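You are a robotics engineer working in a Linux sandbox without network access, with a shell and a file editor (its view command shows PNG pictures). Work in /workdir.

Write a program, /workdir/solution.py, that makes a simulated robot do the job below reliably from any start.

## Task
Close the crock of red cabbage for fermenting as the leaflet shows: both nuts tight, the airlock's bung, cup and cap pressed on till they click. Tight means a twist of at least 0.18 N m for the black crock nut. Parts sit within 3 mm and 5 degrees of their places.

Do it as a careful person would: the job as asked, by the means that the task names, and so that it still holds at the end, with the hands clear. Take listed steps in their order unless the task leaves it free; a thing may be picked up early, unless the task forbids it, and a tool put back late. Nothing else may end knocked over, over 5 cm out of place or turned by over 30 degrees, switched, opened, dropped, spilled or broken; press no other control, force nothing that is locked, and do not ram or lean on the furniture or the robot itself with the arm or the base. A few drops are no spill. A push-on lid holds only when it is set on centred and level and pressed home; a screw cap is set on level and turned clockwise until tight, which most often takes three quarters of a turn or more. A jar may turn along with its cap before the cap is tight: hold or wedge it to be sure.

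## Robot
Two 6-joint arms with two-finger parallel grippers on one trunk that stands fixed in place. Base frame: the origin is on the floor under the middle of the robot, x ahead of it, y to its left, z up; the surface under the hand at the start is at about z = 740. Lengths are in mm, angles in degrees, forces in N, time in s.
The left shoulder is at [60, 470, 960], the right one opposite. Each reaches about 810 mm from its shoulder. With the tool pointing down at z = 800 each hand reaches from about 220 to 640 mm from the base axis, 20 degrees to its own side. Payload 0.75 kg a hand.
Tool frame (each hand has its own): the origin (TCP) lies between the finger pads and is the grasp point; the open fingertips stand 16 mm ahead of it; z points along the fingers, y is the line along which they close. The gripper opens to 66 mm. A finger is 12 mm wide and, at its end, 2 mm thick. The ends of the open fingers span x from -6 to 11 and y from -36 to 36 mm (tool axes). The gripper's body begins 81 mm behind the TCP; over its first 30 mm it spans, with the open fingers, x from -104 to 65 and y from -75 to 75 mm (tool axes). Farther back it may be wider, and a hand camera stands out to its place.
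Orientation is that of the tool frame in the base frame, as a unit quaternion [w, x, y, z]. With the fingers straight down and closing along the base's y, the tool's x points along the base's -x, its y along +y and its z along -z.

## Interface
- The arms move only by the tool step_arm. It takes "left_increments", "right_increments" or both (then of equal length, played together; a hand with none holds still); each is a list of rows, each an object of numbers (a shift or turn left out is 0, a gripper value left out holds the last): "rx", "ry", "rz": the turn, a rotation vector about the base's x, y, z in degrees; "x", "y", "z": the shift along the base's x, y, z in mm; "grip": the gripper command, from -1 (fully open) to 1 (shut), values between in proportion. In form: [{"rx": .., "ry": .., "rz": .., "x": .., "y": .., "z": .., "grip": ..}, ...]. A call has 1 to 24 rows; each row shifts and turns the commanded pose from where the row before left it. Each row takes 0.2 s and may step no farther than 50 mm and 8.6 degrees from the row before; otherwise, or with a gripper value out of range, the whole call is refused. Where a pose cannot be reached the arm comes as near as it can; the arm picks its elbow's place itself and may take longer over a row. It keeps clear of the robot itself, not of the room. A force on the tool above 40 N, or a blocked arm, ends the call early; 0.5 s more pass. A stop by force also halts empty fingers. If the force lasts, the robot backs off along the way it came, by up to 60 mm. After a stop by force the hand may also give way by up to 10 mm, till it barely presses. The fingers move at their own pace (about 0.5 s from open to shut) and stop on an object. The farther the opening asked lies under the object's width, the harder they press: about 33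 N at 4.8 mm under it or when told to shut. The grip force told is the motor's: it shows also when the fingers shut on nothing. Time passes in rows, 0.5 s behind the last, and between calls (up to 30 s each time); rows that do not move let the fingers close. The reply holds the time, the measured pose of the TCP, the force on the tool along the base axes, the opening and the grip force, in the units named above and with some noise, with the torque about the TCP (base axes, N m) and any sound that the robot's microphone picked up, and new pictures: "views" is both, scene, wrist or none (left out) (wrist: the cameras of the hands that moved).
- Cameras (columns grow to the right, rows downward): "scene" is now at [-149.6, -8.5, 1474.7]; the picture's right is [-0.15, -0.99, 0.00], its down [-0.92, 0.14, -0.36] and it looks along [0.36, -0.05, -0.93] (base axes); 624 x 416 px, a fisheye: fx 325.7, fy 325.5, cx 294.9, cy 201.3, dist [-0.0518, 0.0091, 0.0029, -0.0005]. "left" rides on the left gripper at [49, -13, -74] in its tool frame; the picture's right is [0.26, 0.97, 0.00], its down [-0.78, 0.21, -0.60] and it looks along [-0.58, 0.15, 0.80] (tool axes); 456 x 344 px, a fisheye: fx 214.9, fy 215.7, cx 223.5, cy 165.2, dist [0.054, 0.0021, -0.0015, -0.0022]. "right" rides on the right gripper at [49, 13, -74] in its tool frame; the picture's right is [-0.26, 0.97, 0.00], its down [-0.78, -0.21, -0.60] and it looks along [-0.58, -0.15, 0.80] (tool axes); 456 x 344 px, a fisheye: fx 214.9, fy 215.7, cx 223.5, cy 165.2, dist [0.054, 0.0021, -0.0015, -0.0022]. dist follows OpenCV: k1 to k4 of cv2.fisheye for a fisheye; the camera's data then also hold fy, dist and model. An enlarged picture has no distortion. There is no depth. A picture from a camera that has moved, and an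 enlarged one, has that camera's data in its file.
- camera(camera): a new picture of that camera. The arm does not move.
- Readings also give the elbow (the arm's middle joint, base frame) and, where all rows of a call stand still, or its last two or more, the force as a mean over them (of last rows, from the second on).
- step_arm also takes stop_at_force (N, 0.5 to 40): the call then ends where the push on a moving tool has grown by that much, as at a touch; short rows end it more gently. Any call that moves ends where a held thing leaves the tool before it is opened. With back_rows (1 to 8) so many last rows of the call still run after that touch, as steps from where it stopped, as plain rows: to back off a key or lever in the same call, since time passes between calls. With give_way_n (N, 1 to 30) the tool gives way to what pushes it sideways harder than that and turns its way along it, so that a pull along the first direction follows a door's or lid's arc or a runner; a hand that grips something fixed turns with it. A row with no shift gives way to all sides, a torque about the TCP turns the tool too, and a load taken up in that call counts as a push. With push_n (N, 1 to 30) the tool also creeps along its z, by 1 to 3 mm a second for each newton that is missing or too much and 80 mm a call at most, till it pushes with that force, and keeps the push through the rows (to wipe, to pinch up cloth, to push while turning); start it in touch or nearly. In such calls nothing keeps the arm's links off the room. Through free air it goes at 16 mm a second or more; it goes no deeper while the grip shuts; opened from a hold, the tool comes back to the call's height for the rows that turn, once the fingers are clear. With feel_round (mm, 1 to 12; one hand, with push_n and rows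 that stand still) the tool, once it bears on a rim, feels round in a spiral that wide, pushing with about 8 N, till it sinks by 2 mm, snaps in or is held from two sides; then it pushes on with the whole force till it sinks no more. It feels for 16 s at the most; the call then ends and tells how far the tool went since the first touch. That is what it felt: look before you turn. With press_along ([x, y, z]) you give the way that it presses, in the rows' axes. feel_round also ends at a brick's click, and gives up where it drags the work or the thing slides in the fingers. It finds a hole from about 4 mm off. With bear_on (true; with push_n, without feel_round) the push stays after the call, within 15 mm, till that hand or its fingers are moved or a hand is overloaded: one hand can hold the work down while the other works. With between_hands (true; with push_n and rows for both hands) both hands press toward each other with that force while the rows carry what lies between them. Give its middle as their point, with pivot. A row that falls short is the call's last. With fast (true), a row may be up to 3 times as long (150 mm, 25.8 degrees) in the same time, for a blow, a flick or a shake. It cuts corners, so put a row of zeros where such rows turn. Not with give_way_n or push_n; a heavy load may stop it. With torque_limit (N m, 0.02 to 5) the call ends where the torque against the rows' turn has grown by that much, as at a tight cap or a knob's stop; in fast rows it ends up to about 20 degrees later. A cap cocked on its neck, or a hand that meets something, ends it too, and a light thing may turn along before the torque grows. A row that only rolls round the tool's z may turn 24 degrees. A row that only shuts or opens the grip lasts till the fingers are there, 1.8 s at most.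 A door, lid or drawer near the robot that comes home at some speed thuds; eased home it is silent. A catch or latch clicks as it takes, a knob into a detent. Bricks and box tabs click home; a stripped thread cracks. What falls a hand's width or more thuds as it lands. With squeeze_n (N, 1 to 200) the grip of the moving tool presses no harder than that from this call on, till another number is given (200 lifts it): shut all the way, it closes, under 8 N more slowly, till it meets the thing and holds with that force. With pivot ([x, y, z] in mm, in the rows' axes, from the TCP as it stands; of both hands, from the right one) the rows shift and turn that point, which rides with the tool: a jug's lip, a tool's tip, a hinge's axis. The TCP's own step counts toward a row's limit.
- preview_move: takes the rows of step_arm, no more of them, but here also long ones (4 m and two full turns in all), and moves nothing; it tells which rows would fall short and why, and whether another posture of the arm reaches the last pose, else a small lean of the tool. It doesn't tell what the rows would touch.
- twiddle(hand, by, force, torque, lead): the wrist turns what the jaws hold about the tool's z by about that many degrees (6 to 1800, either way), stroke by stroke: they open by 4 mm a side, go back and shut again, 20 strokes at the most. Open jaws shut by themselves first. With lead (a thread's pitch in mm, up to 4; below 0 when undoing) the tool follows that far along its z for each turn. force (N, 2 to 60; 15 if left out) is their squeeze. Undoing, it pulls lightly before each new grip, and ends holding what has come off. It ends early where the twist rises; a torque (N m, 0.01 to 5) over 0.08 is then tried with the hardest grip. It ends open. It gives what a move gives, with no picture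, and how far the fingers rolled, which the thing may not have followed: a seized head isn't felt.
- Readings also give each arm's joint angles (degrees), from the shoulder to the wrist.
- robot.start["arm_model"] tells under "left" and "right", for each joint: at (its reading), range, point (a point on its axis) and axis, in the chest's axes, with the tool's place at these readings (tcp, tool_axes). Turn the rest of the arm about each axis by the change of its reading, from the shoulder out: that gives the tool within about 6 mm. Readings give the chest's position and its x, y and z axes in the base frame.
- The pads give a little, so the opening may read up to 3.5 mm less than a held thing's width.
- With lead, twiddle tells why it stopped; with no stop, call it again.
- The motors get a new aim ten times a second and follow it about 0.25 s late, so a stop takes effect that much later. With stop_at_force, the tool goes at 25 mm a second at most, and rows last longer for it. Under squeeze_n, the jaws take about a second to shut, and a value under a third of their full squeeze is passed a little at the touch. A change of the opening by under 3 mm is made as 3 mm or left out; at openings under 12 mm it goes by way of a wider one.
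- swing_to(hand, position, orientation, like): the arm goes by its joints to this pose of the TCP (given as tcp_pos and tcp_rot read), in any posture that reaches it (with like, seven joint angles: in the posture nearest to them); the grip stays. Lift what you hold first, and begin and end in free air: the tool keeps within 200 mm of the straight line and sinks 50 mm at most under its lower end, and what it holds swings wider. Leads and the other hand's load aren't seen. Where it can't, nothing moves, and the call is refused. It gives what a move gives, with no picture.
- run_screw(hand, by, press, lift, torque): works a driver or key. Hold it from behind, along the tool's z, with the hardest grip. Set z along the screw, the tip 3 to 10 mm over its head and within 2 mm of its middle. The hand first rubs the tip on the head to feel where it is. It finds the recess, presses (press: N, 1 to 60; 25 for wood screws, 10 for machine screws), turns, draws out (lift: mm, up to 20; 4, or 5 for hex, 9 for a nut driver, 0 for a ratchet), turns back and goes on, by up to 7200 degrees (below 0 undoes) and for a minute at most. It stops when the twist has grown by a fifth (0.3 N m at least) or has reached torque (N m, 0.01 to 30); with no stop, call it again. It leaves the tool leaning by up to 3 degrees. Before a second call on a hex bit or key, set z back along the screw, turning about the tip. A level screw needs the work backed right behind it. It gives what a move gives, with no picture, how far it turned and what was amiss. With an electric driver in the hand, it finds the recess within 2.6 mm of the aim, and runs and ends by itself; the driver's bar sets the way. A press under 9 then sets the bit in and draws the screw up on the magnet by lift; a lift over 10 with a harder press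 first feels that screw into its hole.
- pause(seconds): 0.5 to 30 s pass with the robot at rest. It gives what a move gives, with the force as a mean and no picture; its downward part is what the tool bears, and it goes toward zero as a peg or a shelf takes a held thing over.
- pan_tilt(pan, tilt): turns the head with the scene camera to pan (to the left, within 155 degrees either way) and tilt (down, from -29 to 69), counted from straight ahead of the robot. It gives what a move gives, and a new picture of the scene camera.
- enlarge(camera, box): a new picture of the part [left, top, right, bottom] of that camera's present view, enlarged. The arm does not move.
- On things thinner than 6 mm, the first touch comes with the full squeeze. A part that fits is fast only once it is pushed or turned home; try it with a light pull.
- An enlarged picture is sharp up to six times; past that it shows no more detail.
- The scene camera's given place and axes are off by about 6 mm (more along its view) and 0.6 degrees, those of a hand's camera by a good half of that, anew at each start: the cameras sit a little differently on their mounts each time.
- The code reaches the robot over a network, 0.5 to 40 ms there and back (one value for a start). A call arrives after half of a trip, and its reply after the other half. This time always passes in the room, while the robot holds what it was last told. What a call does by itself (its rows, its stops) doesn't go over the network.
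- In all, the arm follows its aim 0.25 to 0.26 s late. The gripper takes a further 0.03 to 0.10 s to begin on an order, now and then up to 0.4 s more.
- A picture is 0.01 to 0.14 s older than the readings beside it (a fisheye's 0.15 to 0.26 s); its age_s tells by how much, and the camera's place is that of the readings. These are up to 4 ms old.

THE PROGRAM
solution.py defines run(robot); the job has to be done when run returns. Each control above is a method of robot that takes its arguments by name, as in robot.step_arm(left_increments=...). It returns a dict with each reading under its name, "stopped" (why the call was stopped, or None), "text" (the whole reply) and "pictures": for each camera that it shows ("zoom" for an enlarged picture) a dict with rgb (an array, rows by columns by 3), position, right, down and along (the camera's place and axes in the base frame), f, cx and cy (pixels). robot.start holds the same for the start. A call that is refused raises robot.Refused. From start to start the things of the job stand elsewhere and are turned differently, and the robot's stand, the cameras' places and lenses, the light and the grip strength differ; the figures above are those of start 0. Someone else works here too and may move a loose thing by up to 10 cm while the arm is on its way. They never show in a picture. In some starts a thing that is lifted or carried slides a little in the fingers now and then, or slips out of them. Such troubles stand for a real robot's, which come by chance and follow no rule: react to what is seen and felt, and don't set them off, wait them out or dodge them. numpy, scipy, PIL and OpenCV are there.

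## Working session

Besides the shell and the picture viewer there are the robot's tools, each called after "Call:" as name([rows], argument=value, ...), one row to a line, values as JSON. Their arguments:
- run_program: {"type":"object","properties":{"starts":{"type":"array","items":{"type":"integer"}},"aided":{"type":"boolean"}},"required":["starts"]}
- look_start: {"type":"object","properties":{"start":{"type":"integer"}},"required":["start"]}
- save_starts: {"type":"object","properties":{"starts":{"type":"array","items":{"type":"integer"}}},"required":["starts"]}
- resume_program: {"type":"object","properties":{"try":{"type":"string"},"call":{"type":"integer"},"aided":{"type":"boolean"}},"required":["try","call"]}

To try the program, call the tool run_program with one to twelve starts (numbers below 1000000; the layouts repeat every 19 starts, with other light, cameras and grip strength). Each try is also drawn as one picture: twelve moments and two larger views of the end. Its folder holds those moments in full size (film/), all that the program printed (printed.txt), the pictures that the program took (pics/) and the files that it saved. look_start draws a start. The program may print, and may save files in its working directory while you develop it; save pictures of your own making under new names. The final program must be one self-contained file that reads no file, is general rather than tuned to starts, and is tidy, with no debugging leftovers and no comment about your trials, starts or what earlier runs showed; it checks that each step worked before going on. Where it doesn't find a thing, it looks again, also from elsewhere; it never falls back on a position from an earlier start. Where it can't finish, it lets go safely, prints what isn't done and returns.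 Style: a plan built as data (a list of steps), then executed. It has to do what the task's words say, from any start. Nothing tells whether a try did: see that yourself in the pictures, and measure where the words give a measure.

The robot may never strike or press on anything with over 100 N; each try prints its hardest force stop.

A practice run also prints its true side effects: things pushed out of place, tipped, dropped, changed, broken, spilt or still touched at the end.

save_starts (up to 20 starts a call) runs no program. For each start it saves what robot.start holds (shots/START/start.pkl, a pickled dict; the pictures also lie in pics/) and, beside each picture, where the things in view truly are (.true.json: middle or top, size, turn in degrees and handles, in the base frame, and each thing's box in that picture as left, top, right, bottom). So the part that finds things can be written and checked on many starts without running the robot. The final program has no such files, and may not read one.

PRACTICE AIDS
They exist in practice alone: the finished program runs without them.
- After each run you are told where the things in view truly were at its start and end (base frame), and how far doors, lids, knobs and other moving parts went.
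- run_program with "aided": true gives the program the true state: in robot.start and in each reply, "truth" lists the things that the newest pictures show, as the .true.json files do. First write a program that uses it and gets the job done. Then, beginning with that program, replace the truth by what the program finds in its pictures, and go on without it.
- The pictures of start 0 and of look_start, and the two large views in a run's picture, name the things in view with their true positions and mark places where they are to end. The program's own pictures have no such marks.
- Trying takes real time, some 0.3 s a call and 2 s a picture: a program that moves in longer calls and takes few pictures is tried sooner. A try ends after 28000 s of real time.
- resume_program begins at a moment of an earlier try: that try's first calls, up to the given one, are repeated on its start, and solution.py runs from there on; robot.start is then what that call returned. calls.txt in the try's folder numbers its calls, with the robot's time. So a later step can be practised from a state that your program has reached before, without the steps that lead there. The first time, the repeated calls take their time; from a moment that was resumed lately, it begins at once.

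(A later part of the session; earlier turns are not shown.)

View /workdir/tmp/m.png

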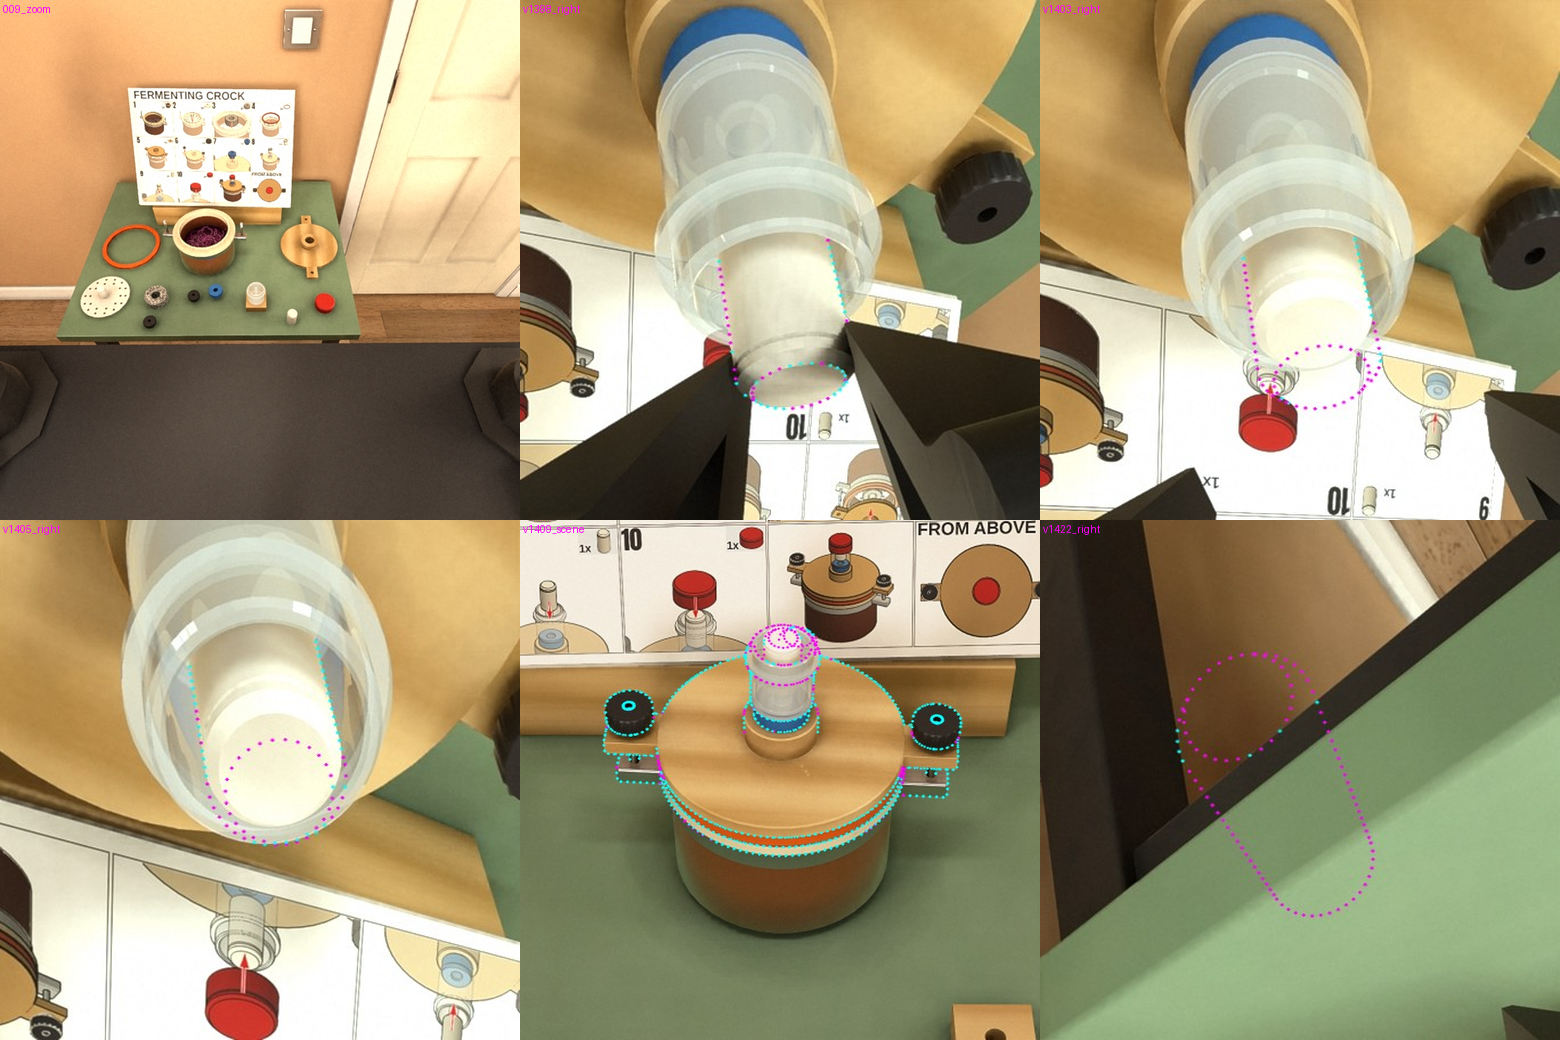

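View /workdir/tmp/n.png

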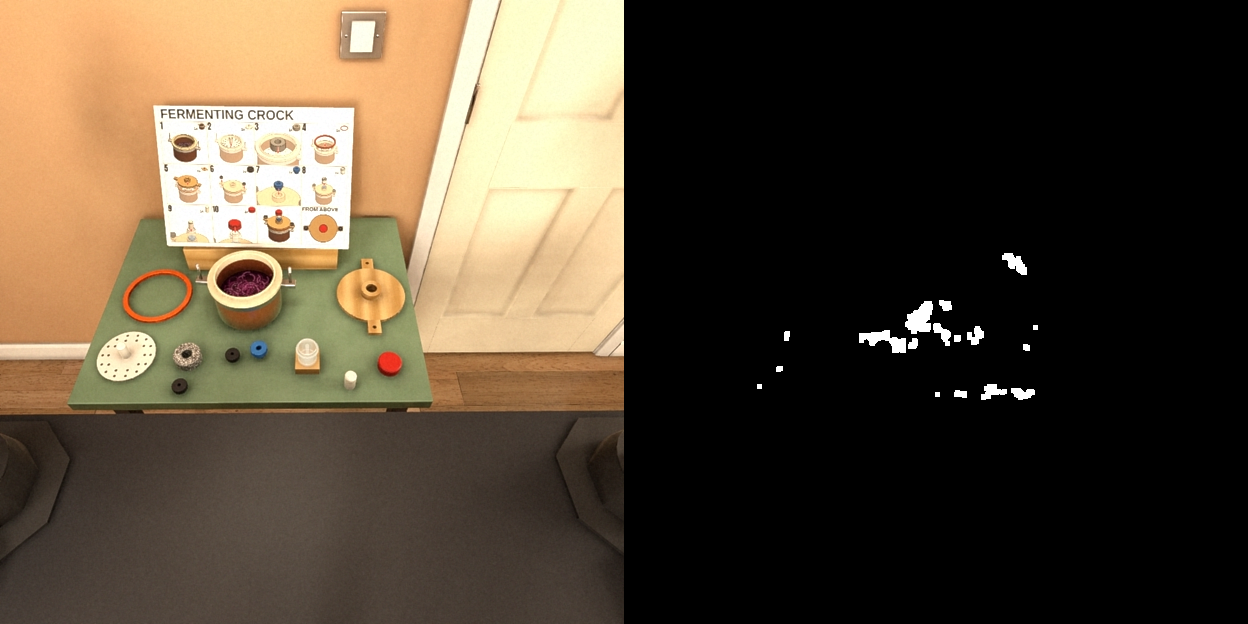

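```bash
cd /workdir && ls && wc -l parts/*.py && cat parts/e_sight.py
```

```text
build.py
cmdlog.py
dev.py
lg.py
mont.py
moved.py
off.py
old
parts
pics
py
refit.py
replay.py
runs
sec.sh
shots
solution.py
src
start0
steps.py
sub.py
t1.py
t2.py
t3.py
t4.py
tmp
  152 parts/a_geom.py
  210 parts/b_shapes.py
  183 parts/c_vision.py
  178 parts/d_belief.py
  250 parts/e_sight.py
  272 parts/f_arm.py
  127 parts/g_choose.py
  112 parts/g_wind.py
  325 parts/h_work.py
   15 parts/z_run.py
 1824 total
# ---------------------------------------------------------------- Looking

GOOD_FIT, SURE_FIT = 0.42, 0.5
ON_TABLE = (4, 4, 0.2, 0.1, 0.1, 3)
PROPPED = (3, 3, 2, 3, 3, 3)
IN_HAND = (1.5, 1.5, 1.5, 3, 3, 3)
COLOUR_SPREAD = np.array([0.35, 0.12, 0.11])


class Sight:
    """Keeps the belief up to date from the three cameras."""

    def __init__(self, robot):
        self.robot, self.belief, self.lenses = robot, Belief(), robot.start['pictures']
        self.hands, self.cameras, self.mounts, self.widths = {}, {}, {}, {}
        for side in SIDES:
            self.hands[side] = hand = HandFrame(self.belief, side, tool_pose(robot.start, side))
            self.mounts[side] = inv(hand.read) @ camera_pose(self.lenses[side])
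            self.cameras[side] = Frame(self.belief, self.mounts[side], (2.5, 2.5, 4.5, 0.3, 0.3, 0.3), hand)
            self.widths[side] = robot.start[side + '_gripper_width']
        self.cameras['scene'] = Frame(self.belief, camera_pose(self.lenses['scene']), (4, 4, 8, 0.5, 0.5, 0.5))
        self.things = {name: Thing(self.belief, name, kind) for label, kind in KINDS.items()
                       for name in (('left nut', 'right nut') if label == 'nut' else (label,))}
        self.table, self.sounds, self.enough = None, [], GOOD_FIT

    def ask(self, control, **arguments):
        """Calls the robot, and takes in the sounds and readings of its reply."""
        try:
            reply = getattr(self.robot, control)(**arguments)
        except self.robot.Refused as refusal:
            raise Trouble('%s is refused: %s' % (control, refusal))
        self.sounds += re.findall('[a-z]+', str(reply.get('heard', '')))
        for side, hand in self.hands.items():
            if side + '_tcp_pos' in reply:
                hand.take_reading(tool_pose(reply, side))
                self.widths[side] = reply[side + '_gripper_width']
        return reply

    def known(self, *but):
        return [thing for thing in self.things.values() if thing.known and thing not in but]

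    def picture(self, camera, X, margin=6):
        """An enlarged picture round the points X, or None if they are out of view."""
        lens, X = self.lenses[camera], carry(inv(self.cameras[camera].T), X)
        size = np.array(np.shape(lens['rgb'])[1::-1])
        X = X[X[:, 2] > 0.5 * norm(X, axis=1)]
        if not len(X):
            return None
        uv = fisheye_pixel(lens, X)
        half = np.maximum(np.ptp(uv, axis=0) / 2 + margin, max(size[0] / 11, 42 * lens['f'] / norm(X.mean(0))))
        middle = (uv.min(0) + uv.max(0)) / 2
        low, high = np.maximum(middle - half, 0), np.minimum(middle + half, size)
        if (high - low).min() < 30:
            return None
        pic = Picture(self.ask('enlarge', camera=camera, box=[int(v) for v in (*low, *high)])['pictures']['zoom'])
        if camera in SIDES:
            self.hands[camera].take_reading(pic.T @ inv(self.mounts[camera]))
        return pic

    def in_the_way(self, camera, thing, company):
        """The shapes, with their poses in the camera, that lie before or behind the thing, farthest first."""
        back = inv(self.cameras[camera].T)
        bodies = [(other.kind.shape, back @ other.T, other.middle, other.radius)
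                  for other in self.known(thing, *company)]
        for side, hand in self.hands.items():
            bodies.append((fingers(self.widths[side] - 0.5), back @ hand.T, (0, 0, -35), 90))
            if side != camera:
                bodies.append((HAND_BODY, back @ hand.T, (0, 0, -130), 130))
                bodies.append(([FOREARM], back @ hand.chain(hand.read)[0][2], (150, 0, 0), 160))
        at = carry(back, thing.centre)
        reach = max(norm(other.centre - thing.centre) + other.radius for other in [thing, *company]) + 15

        def width(X, radius):
            return np.degrees(np.arcsin(radius / norm(X))) if norm(X) > radius else 180
        bodies.sort(key=lambda body: -norm(carry(body[1], body[2])))
        return [(shape, where) for shape, where, middle, radius in bodies for X in [carry(where, middle)]
                if angle(X, at) < width(X, radius) + width(at, reach)]

    def sighting(self, camera, thing):
        """The thing's pose in the camera, its Jacobian, and its covariance with what any one picture gets wrong."""
        where, H = thing.seen_from(self.cameras[camera])
        eye, size = inv(where)[:3, 3], thing.radius
        blur = np.diag([0.1 ** 2 + (norm(eye) / 3000) ** 2] * 3 + [0.1 ** 2 + (8 / size) ** 2] * 3)
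        blur[:3, :3] += np.outer(eye, eye) * (0.002 + 0.1 / size) ** 2
        return where, H, H @ self.belief.P @ H.T + blur

    def observe(self, pic, camera, thing, doubt=None, company=()):
        """Fits the thing, as one with its company, in the picture, and believes a good fit. Gives its quality.

        The thing may have moved by `doubt` or by three times that, but only a clearly better fit proves it.
        """
        if pic is None:
            return 0.
        where, H, S = self.sighting(camera, thing)
        if any(other.root is not thing.root for other in company):
            S += np.eye(6)
        shape, others = thing.shape(company), self.in_the_way(camera, thing, company)
        fit, moved = fit_shape(pic, shape, where, S, others), np.zeros(6)
        for times, needless in ((1, 0.8), (3, 0.55)):
            if doubt and fit.outline and fit.quality < needless:
                wider = fit_shape(pic, shape, where, S + times ** 2 * thing.doubt(doubt), others)
                if (wider.quality > max(1.2 * fit.quality + 0.04, SURE_FIT)
                        and wider.support > 1.15 * fit.support + thing.radius / 4):
                    fit, moved = wider, np.multiply(doubt, times)
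        self.last_fit, self.last_S = fit, S #DEV
        if fit.quality > GOOD_FIT:
            thing.loosen(moved)
            self.belief.correct(H, S + thing.doubt(moved), fit.nudge, fit.info)
        return fit.quality

    def look(self, camera, thing, doubt=None, company=()):
        """Takes a picture of the thing and observes it there."""
        return self.observe(self.picture(camera, carry(thing.T, thing.cloud[::5])), camera, thing, doubt, company)

    def insist(self, thing, quality):
        if quality < self.enough:
            raise Trouble('the %s is not where it was' % thing.name)

    def expect(self, camera, thing):
        """Sees the loose thing where it is believed to lie, or else forgets where and how it lay."""
        quality = self.look(camera, thing, PROPPED if thing.kind.props else ON_TABLE)
        thing.known = quality >= self.enough
        self.insist(thing, quality)

    def see_table(self, side):
        """Learns how a hand lies from all things in its view: first from all as one, which no stray edge can fake."""
        things = sorted(self.known(self.things['leaflet']), key=lambda thing: -thing.radius)
        pic = self.picture(side, cloud_of(things), 25)
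        if self.observe(pic, side, things[0], None, things) < GOOD_FIT:
            return False
        for thing in things:
            self.observe(pic, side, thing)
        return True

    def see_fingers(self, side):
        """Learns from the fingertips how the hand's camera sits on its mount."""
        camera, width = self.cameras[side], self.widths[side]
        tips = carry(self.hands[side].T, list(product((-12, 18), (-width / 2 - 14, width / 2 + 14), (-8, 16))))
        pic, where = self.picture(side, tips), inv(camera.local)
        H = np.zeros((6, len(self.belief.P)))
        H[:, camera.index] = -passed_on(where)
        S = H @ self.belief.P @ H.T + np.diag([0.15] * 6) ** 2
        fit = fit_shape(pic, fingers(width), where, S)
        if fit.quality > GOOD_FIT:
            self.belief.correct(H, S, fit.nudge, fit.info)
        return fit.quality > GOOD_FIT

    def overview(self):
        """A picture of all that the arms reach, and its colours against the table's. It also finds the table."""
        pic = self.picture('scene', list(product((230, 800), (-560, 560), (TABLE,))))
        rgb = cv2.GaussianBlur(pic.rgb, (0, 0), 1)
        green = cv2.morphologyEx(np.uint8(rgb[..., 1] > 1.04 * rgb[..., ::2].max(-1) + 2), cv2.MORPH_OPEN,
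                                 np.ones((5, 5)))
        count, labels, stats, _ = cv2.connectedComponentsWithStats(cv2.dilate(green, np.ones((25, 25))))
        if count < 2:
            raise Trouble('the table is not in view')
        top = (labels == 1 + stats[1:, cv2.CC_STAT_AREA].argmax()) & (green > 0)
        if self.table is None:
            corners = self.on_plane(pic, cv2.convexHull(np.argwhere(top)[:, ::-1].astype(np.int32))[:, 0], TABLE)
            self.table = cv2.boxPoints(cv2.minAreaRect(corners[:, :2].astype(np.float32)))
        log = np.log(rgb + 12)
        log -= np.median(log[top], 0)
        return pic, np.stack([log.mean(-1), log[..., 0] - log[..., 1], log[..., 2] - log[..., 1]], -1)

    def on_plane(self, pic, uv, z):
        T = self.cameras['scene'].T
        rays = np.c_[(uv - pic.c) / pic.f, np.ones(len(uv))] @ T[:3, :3].T
        return T[:3, 3] + rays * (z - T[2, 3]) / rays[:, 2:]

    def inside_table(self, xy):
        """How far a point lies inside the table's edge."""
        return cv2.pointPolygonTest(self.table, (float(xy[0]), float(xy[1])), True)

    def spots(self, pic, colours, thing):
        """Up to three places where the overview shows a patch of the thing's colour and size."""
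        colour, inner, outer, height = thing.mark
        cell = max(2.5, outer / 16)
        grid = np.stack(np.meshgrid(np.arange(150, 950, cell), np.arange(-750, 750, cell), [TABLE + height]), -1)[:, :, 0]
        alike = np.exp(-0.5 * (((colours - colour) / COLOUR_SPREAD) ** 2).sum(-1)).astype(np.float32)
        camera = self.cameras['scene'].T
        plan = sample(alike, pic.pixel(carry(inv(camera), grid)))
        half = int((1.6 * outer + 4) / cell)
        r = np.hypot(*np.mgrid[-half:half + 1, -half:half + 1]) * cell
        patch = (r >= inner) & (r <= outer)
        round_it = ((r > 1.2 * outer + 2) & (r < 1.6 * outer + 4)) | (r < inner - 18)
        score = cv2.filter2D(plan, -1, patch / patch.sum() - 0.8 * round_it / round_it.sum())
        peaks = (score == cv2.dilate(score, np.ones((half, half)))) & (score > 0.1)
        twins = [other for other in self.known(*thing.stack) if other.name == 'leaflet'
                 or norm((np.array(other.kind.mark[0]) - colour) / COLOUR_SPREAD) < 2]
        found = []
        for value, X in sorted(zip(score[peaks], grid[peaks]), key=lambda peak: -peak[0]):
            behind = self.on_plane(pic, pic.pixel(carry(inv(camera), [X])), TABLE + max(1, height - 40))
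            taken = any(body.hides(carry(inv(other.T), behind), carry(inv(other.T), camera[:3, 3]))[0]
                        for other in twins for body in other.kind.shape if body.look != BRINE)
            if self.inside_table(X) > -20 and not taken and not any(norm(other.centre - X) < 16 for other in twins):
                found.append((value, X))
        return [(value, X) for value, X in found[:3] if value > 0.55 * found[0][0]]

    def find(self, thing, pic, colours):
        """Looks for the thing all over the table, in every way that it may lie."""
        kind, tried = thing.kind, []
        thing.known = False
        spots = self.spots(pic, colours, thing)
        if thing.name == 'holder' and self.things['cup'].known:
            spots.append((0.1, np.r_[self.things['cup'].centre[:2], TABLE + 14]))
        for value, X in spots:
            zoom = self.picture('scene', np.r_[circle(8), [[0, 0, 0.7], [0, 0, -0.7]]] * (thing.radius + 12) + X)
            for tilt in kind.rests + kind.props if zoom else ():
                lying, propped = 0 < tilt < 180, tilt in kind.props
                for yaw in range(0, 360 if lying else kind.period or 1, 30 if kind.period != 360 else 90):
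                    T = shift(z=3 * propped) @ thing.resting(X, tilt, yaw)
                    sigma = np.r_[[4 + thing.radius / 10] * 2, [2.5 if propped else 0.2] * 3,
                                  14 if lying or kind.period else 0.1]
                    thing.put(T, sigma)
                    where, H, S = self.sighting('scene', thing)
                    fit = fit_shape(zoom, thing.shape(thing.stack), where, S, self.in_the_way('scene', thing, thing.stack))
                    tried.append((fit.quality + 0.3 * value - tilt / 2500 - 0.03 * lying * propped, T, sigma, H, S, fit))
        if tried:
            _, T, sigma, H, S, fit = max(tried, key=lambda entry: entry[0])
            if fit.quality > GOOD_FIT:
                thing.put(T, sigma)
                self.belief.correct(H, S, fit.nudge, fit.info)
                thing.known = True
        return thing.known

    def find_turn(self, pic, thing):
        """Tries the stack in every turn about its axis: lugs are small, and a wrong turn fits nearly as well."""
        where, _, S = self.sighting('scene', thing)
        S += thing.doubt((1, 1, 0, 0, 0, 5))
        shape, others = thing.shape(thing.stack), self.in_the_way('scene', thing, thing.stack)
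        fits = {yaw: fit_shape(pic, shape, where @ turn('z', yaw), S, others) for yaw in range(-90, 90, 15)}
        yaw = max(fits, key=lambda yaw: fits[yaw].quality + 0.03 * (yaw == 0))
        if fits[yaw].quality > GOOD_FIT and abs(yaw + fits[yaw].nudge[5]) > 4:
            print('  TURNED', yaw + fits[yaw].nudge[5], np.array([fit.quality for fit in fits.values()])) #DEV
            thing.spin(yaw + fits[yaw].nudge[5])
            thing.loosen((1, 1, 0, 0, 0, 3))

    def inspect(self, root):
        """Looks closely at a stack from the head, at the whole and at each thing. Gives each thing's quality."""
        pic = self.picture('scene', cloud_of(root.stack), 12)
        if pic and self.things['lid'].parent is not root:
            self.find_turn(pic, root)
        self.observe(pic, 'scene', root, ON_TABLE, root.stack)
        return {thing: self.observe(pic, 'scene', thing) for thing in root.stack}


def tool_pose(reply, side):
    return pose(Rotation.from_quat(np.roll(reply[side + '_tcp_rot'], -1)).as_matrix(), reply[side + '_tcp_pos'])
```

```bash
cd /workdir && cat parts/h_work.py parts/z_run.py
```

```text
# ---------------------------------------------------------------- The job

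# The thing goes onto another, to a seat in that one's frame, where it has some play. The heights count from the seat:
# at `entry` it begins to go in; it is let go at `drop`, or else lowered till it bears, which is at `stop` before it is
# turned or pressed. A nut is first run down to `gap` only: alone, it would lever the lid up on the other side.
Step = namedtuple('Step', 'action thing onto seat entry drop stop gap play', defaults=(0, 0, 0, 0, 0.4))
LEFT_STUD, RIGHT_STUD = shift(STUD, 0, 118.8), shift(-STUD, 0, 118.8)
PLAN = [
    Step('lay', 'press', 'crock', shift(z=55), entry=52, play=2),
    Step('lay', 'weight', 'press', shift(z=5.07), entry=37, drop=11, play=1),
    Step('lay', 'gasket', 'crock', shift(z=100.1), entry=7, drop=7, play=1.3),
    Step('lay', 'lid', 'crock', shift(z=108.8), entry=23.9),
    Step('screw_on', 'left nut', 'crock', LEFT_STUD, entry=13.9, stop=6.5, gap=3.5),
    Step('screw_on', 'right nut', 'crock', RIGHT_STUD, entry=13.9, stop=6.5, gap=1.5),
    Step('tighten', 'left nut', 'crock', LEFT_STUD),
    Step('tighten', 'right nut', 'crock', RIGHT_STUD),
    Step('tighten', 'left nut', 'crock', LEFT_STUD),
    Step('press_home', 'bung', 'lid', shift(z=15.4), entry=13.1, stop=8),
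    Step('press_home', 'cup', 'bung', shift(z=8), entry=16, stop=6),
    Step('lay', 'float', 'cup', shift(z=28), entry=34, drop=13, play=1),
    Step('press_home', 'cap', 'cup', shift(z=52), entry=10, stop=3),
]


class Job:
    def __init__(self, robot):
        self.robot, self.sight = robot, Sight(robot)
        self.things = self.sight.things
        self.arms = {side: Arm(self.sight, side) for side in SIDES}
        self.seat = self.origin = self.winder = None

    def parts(self, step):
        return self.things[step.thing], self.things[step.onto]

    # Finding things

    def begin(self):
        """Finds everything, and learns how the arms and cameras lie from their readings."""
        self.park()
        self.sight.cameras['scene'].local = camera_pose(self.sight.ask('pan_tilt', pan=0, tilt=48)['pictures']['scene'])
        self.survey()
        if not self.things['crock'].known:
            raise Trouble('the crock is not found')
        for arm in self.arms.values():
            for width in (24, OPEN):
                arm.open(width)
                self.sight.see_fingers(arm.side)
            self.calibrate(arm)

    def calibrate(self, arm):
        crock, sign, views = self.things['crock'], SIDES[arm.side], 0
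        for back, aside, height, azimuth, lean in ((150, 150, 1010, -40, 15), (130, 60, 960, -75, 25),
                                                   (170, 40, 930, -10, 10), (60, 130, 940, -40, -10)):
            T = shift(crock.T[0, 3] - back, crock.T[1, 3] + sign * aside, height) @ pointing(sign * azimuth, lean)
            arm.travel(arm.within_reach(T), 20)
            views += self.sight.see_table(arm.side)
        arm.park()
        if views < 2:
            raise Trouble('the %s camera does not make out the table' % arm.side)

    def park(self):
        if self.winder:
            self.winder.arm.rise(50)
        self.winder = None
        for arm in self.arms.values():
            arm.park()

    def survey(self):
        """With the arms out of the way, checks where everything is, and looks for what isn't there."""
        self.park()
        sight = self.sight
        pic, colours = sight.overview()
        for thing in self.things.values():
            if thing.parent is None and not (thing.known and (
                    sight.observe(pic, 'scene', thing, ON_TABLE, thing.stack) > GOOD_FIT
                    or sight.look('scene', thing, ON_TABLE, thing.stack) > GOOD_FIT)):
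                sight.find(thing, pic, colours)
        crock = self.things['crock']
        if crock.known:
            sight.inspect(crock)
            if crock.T[1, 0] < 0:
                crock.spin(180)

    # Taking things up and putting them down

    def fetch(self, step):
        """Gives the arm that holds the thing in a way fit for the step."""
        thing, onto = self.parts(step)
        for _ in range(7):
            self.survey()
            if not (thing.known and onto.root.known):
                raise Trouble('the %s is not found' % (onto.root if thing.known else thing).name)
            for arm in self.arms.values():
                if arm.held is thing:
                    return arm
            goal = shift(z=step.drop) @ onto.T @ step.seat
            way = Chooser(self.sight, thing, goal, step.entry - step.drop + 12).best()
            arm = self.arms[way.side]
            self.pick(arm, way.thing, way.grasp)
            if way.goal is goal:
                return arm
            self.set_down(arm, way.goal)
        raise Trouble('no hold on the %s fits' % thing.name)

    def pick(self, arm, thing, grasp):
        grip, sight = thing.kind.grip, self.sight
        arm.open(opening(grip))
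        arm.travel(arm.within_reach(shift(z=55) @ thing.T @ grasp))
        sight.expect(arm.side, thing)
        arm.move(arm.within_reach(shift(z=50) @ thing.T @ grasp), 5)
        arm.sink(shift(z=24) @ thing.T @ grasp)
        sight.expect(arm.side, thing)
        arm.line_up(thing.T @ grasp, 1.5)
        arm.lower(thing.T @ grasp, 6)
        sight.expect(arm.side, thing)
        arm.line_up(thing.T @ grasp, 0.8)
        arm.shut()
        print('gripped', thing.name, arm.width, arm.reply[arm.side + '_grip_force']) #DEV
        if not arm.grips(thing):
            raise Trouble('the %s is not between the fingers' % thing.name)
        if self.clicked():
            raise Trouble('the %s has clicked home in the grip' % thing.name)
        self.origin = thing.T
        arm.hold(thing)
        thing.loosen(IN_HAND)
        arm.rise(45)
        if not arm.squashes:
            sight.look(arm.side, thing, IN_HAND)

    def let_go(self, arm, onto=None):
        """Opens the hand and draws it up. Tells whether the thing is seen to stay."""
        thing = arm.held
        arm.release()
        thing.attach(onto)
        thing.loosen((1, 1, 5, 1, 1, 1))
        if onto:
            onto.root.loosen((1.5, 1.5, 0, 0, 0, 1))
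        seen = []
        for height in (25, 40):
            arm.rise(height)
            seen.append(self.sight.look(arm.side, thing, IN_HAND))
        print('laid', thing.name, difference(np.eye(4), thing.local), seen) #DEV
        return max(seen) > GOOD_FIT

    def set_down(self, arm, goal):
        T = goal @ self.best_turn(arm, goal, 30) @ inv(arm.held.local)
        arm.travel(arm.within_reach(shift(z=45) @ T))
        arm.sink(shift(z=20) @ T)
        arm.line_up(T, 2)
        arm.lower(shift(z=-8) @ T, 5)
        arm.relax()
        self.let_go(arm)

    def best_turn(self, arm, goal, lift):
        """Of the turns about its axis that leave the held thing the same at its goal, the handiest."""
        thing = arm.held
        turns = np.array([turn('z', yaw) for yaw in range(0, 360, thing.kind.period or 5)])
        poses = goal @ turns @ inv(thing.local)
        costs = posture_costs(arm.side, poses, lift)
        if not np.isfinite(costs.min()):
            raise Trouble('with this hold on the %s, its place is out of reach' % thing.name)
        roomy = room_costs(poses, costs, Hand(arm.width + 4), cloud_of(self.sight.known(thing)))
        return turns[(roomy if np.isfinite(roomy.min()) else costs).argmin()]

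    # Setting a thing onto another

    def over(self, step, height):
        """The hand's pose that holds the thing so high over its seat."""
        thing, onto = self.parts(step)
        return onto.T @ shift(z=height) @ self.seat @ inv(thing.local)

    def check(self, arm, step):
        """Looks again where the held thing and the one that takes it are."""
        thing, onto = self.parts(step)
        if not arm.grips(thing):
            raise Trouble('the %s has slipped out of the fingers' % thing.name)
        sight, seen = self.sight, 0
        pic = sight.picture('scene', cloud_of([thing, onto.root]))
        if not arm.squashes:
            unsure = sight.look(arm.side, thing, IN_HAND) < GOOD_FIT
            sight.observe(pic, 'scene', thing, IN_HAND if unsure else None)
        root = onto.root
        for target, doubt, company in [(root, ON_TABLE, root.stack)] + [(onto, IN_HAND, ())] * (onto is not root):
            near = sight.look(arm.side, target, doubt, company)
            seen = max(seen, near, sight.observe(pic, 'scene', target, doubt if near < GOOD_FIT else None, company))
        print('offset', difference(onto.T @ self.seat, thing.T)) #DEV
        sight.insist(onto, seen)

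    def sits(self, step, height, tilt=5):
        """Whether the thing is centred and level over its seat, and no more than so high."""
        thing, onto = self.parts(step)
        T = inv(onto.T @ step.seat) @ thing.T
        turned = thing.kind.period and abs(T[1, 0]) > 0.16
        return norm(T[:2, 3]) < 3.5 and T[2, 3] < height + 3 and angle(T[:3, 2], (0, 0, 1)) < tilt and not turned

    def insert(self, step, tilt=5):
        """Fetches the thing and lowers it into its place. Gives the arm, which still holds it."""
        arm = self.fetch(step)
        goal = shift(z=step.drop) @ self.things[step.onto].T @ step.seat
        self.seat = step.seat @ self.best_turn(arm, goal, step.entry - step.drop + 12)
        arm.travel(arm.within_reach(self.over(step, step.entry + 40)))
        for tries in range(5):
            self.check(arm, step)
            if arm.aside(self.over(step, 0)) > 4:
                arm.move(arm.within_reach(self.over(step, step.entry + 40)), 4)
            arm.sink(self.over(step, step.entry + 18))
            self.check(arm, step)
            arm.line_up(self.over(step, 0), 1.5)
            arm.lower(self.over(step, step.entry + 7))
            self.check(arm, step)
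            if arm.askew(self.over(step, 0)) < tilt / 2 + tries / 2:
                arm.line_up(self.over(step, 0), 0.5)
                if arm.lower(self.over(step, step.drop or -6), 2.5):
                    arm.relax()
                self.check(arm, step)
                if self.clicked() or self.sits(step, step.drop + step.stop, tilt):
                    return arm
            arm.follow(arm.line(arm.T, shift(z=max(0, arm.miss(self.over(step, step.entry + 8))[2])) @ arm.T, 3))
            arm.move(arm.within_reach(self.over(step, step.entry + 40)), 4)
        raise Trouble('the %s does not go into its place' % step.thing)

    def leave(self, arm, step):
        """Lets go, and sees that the thing sits. In doubt it looks again from the head, there and all over the table."""
        thing, onto = self.parts(step)
        seat = shift(z=step.stop) @ self.seat
        if not (self.let_go(arm, onto) and self.sits(step, step.stop)):
            self.park()
            thing.put(seat, (3, 3, 3, 3, 3, 3), onto)
            if self.sight.inspect(onto.root)[thing] < GOOD_FIT and not self.sight.find(thing, *self.sight.overview()):
                thing.put(seat, IN_HAND, onto)
                thing.known = True
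            if not self.sits(step, step.stop):
                thing.attach(None)
                raise Trouble('the %s does not sit in its place' % thing.name)
        thing.put(seat, (step.play, step.play, 0.3, 0.3, 0.3, 0.3), onto)
        onto.root.loosen((1, 1, 0, 0, 0, 2))

    # The actions of the plan

    def lay(self, step):
        self.leave(self.insert(step), step)

    def screw_on(self, step):
        thing, onto = self.parts(step)
        if thing.parent is not onto:
            self.lay(step)
        self.wind(step).run_down(step.gap)

    def tighten(self, step):
        self.wind(step).tighten()

    def wind(self, step):
        """Gives a winder whose hand is ready at the step's nut."""
        if not (self.winder and self.winder.nut.name == step.thing):
            self.survey()
            self.winder = Winder(self.sight, self.arms.values(), self.things[step.thing], step.seat)
            print('winder', self.winder.arm.side, self.winder.lean, self.winder.half) #DEV
            self.winder.approach()
        return self.winder

    def clicked(self):
        return [sound for sound in self.sight.sounds if sound in ('snap', 'click', 'pop')][-1:] in (['snap'], ['click'])

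    def press_home(self, step):
        thing, onto = self.parts(step)
        if not self.clicked():
            arm = self.insert(step, 3.5)
            arm.press(self.over(step, 0), self.clicked)
            if self.let_go(arm, onto) and self.clicked() and thing.name != 'cup' and not self.sits(step, 0, 2.5):
                self.tamp(arm, thing)
        if not self.clicked():
            thing.attach(None)
            raise Trouble('the %s has not clicked' % step.thing)
        thing.put(step.seat, (0.3, 0.3, 0.3, 0.8, 0.8, 0.1), onto)

    def tamp(self, arm, thing):
        """Levels a thing that has clicked home askew, with the fingertips on its high side."""
        high = -unit((thing.T[:3, 2] - thing.parent.T[:3, 2])[:2])
        top = carry(thing.T, 2 * thing.middle) + np.r_[11 * high, 0]
        T = pose(arm.T[:3, :3], top) @ shift(-3, 0, -16)
        arm.open(0)
        arm.move(shift(z=25) @ T)
        arm.sink(shift(z=10) @ T)
        arm.line_up(T, 1)
        arm.lower(shift(z=-8) @ T)
        arm.press(T, lambda: True)
        arm.rise(40)

    # Carrying out the plan

    def carry_out(self, step):
        self.sight.sounds.clear()
        self.persist(lambda: getattr(self, step.action)(step))

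    def persist(self, action):
        for tries in range(7):
            self.sight.enough = max(0.15, 0.3 - 0.05 * tries)
            try:
                if tries:
                    self.recover(afresh=tries % 2 == 0)
                return action()
            except Trouble as trouble:
                print('Trouble:', trouble)
        raise Trouble('too many tries')

    def recover(self, afresh):
        """Draws the hands back. To begin afresh, it puts what they still hold back where it came from."""
        self.winder = None
        for arm in self.arms.values():
            thing = arm.held
            if not thing or self.clicked() or not arm.grips(thing):
                arm.release()
                if thing:
                    thing.attach(None)
                    thing.known = self.clicked()
            if arm.T[2, 3] < 1000:
                arm.rise(50)
            if arm.held and afresh:
                self.set_down(arm, self.origin)

    def withdraw(self):
        self.recover(afresh=True)
        self.park()


def run(robot):
    job, to_do = Job(robot), list(PLAN)
    try:
        job.persist(job.begin)
        while to_do:
            job.carry_out(to_do[0])
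            to_do.pop(0)
    except Trouble as trouble:
        print('Giving up:', trouble)
    try:
        job.persist(job.withdraw)
    except Trouble:
        print('Not done: take the hands clear')
    for step in to_do:
        print('Not done:', step.action.replace('_', ' '), 'the', step.thing)
```

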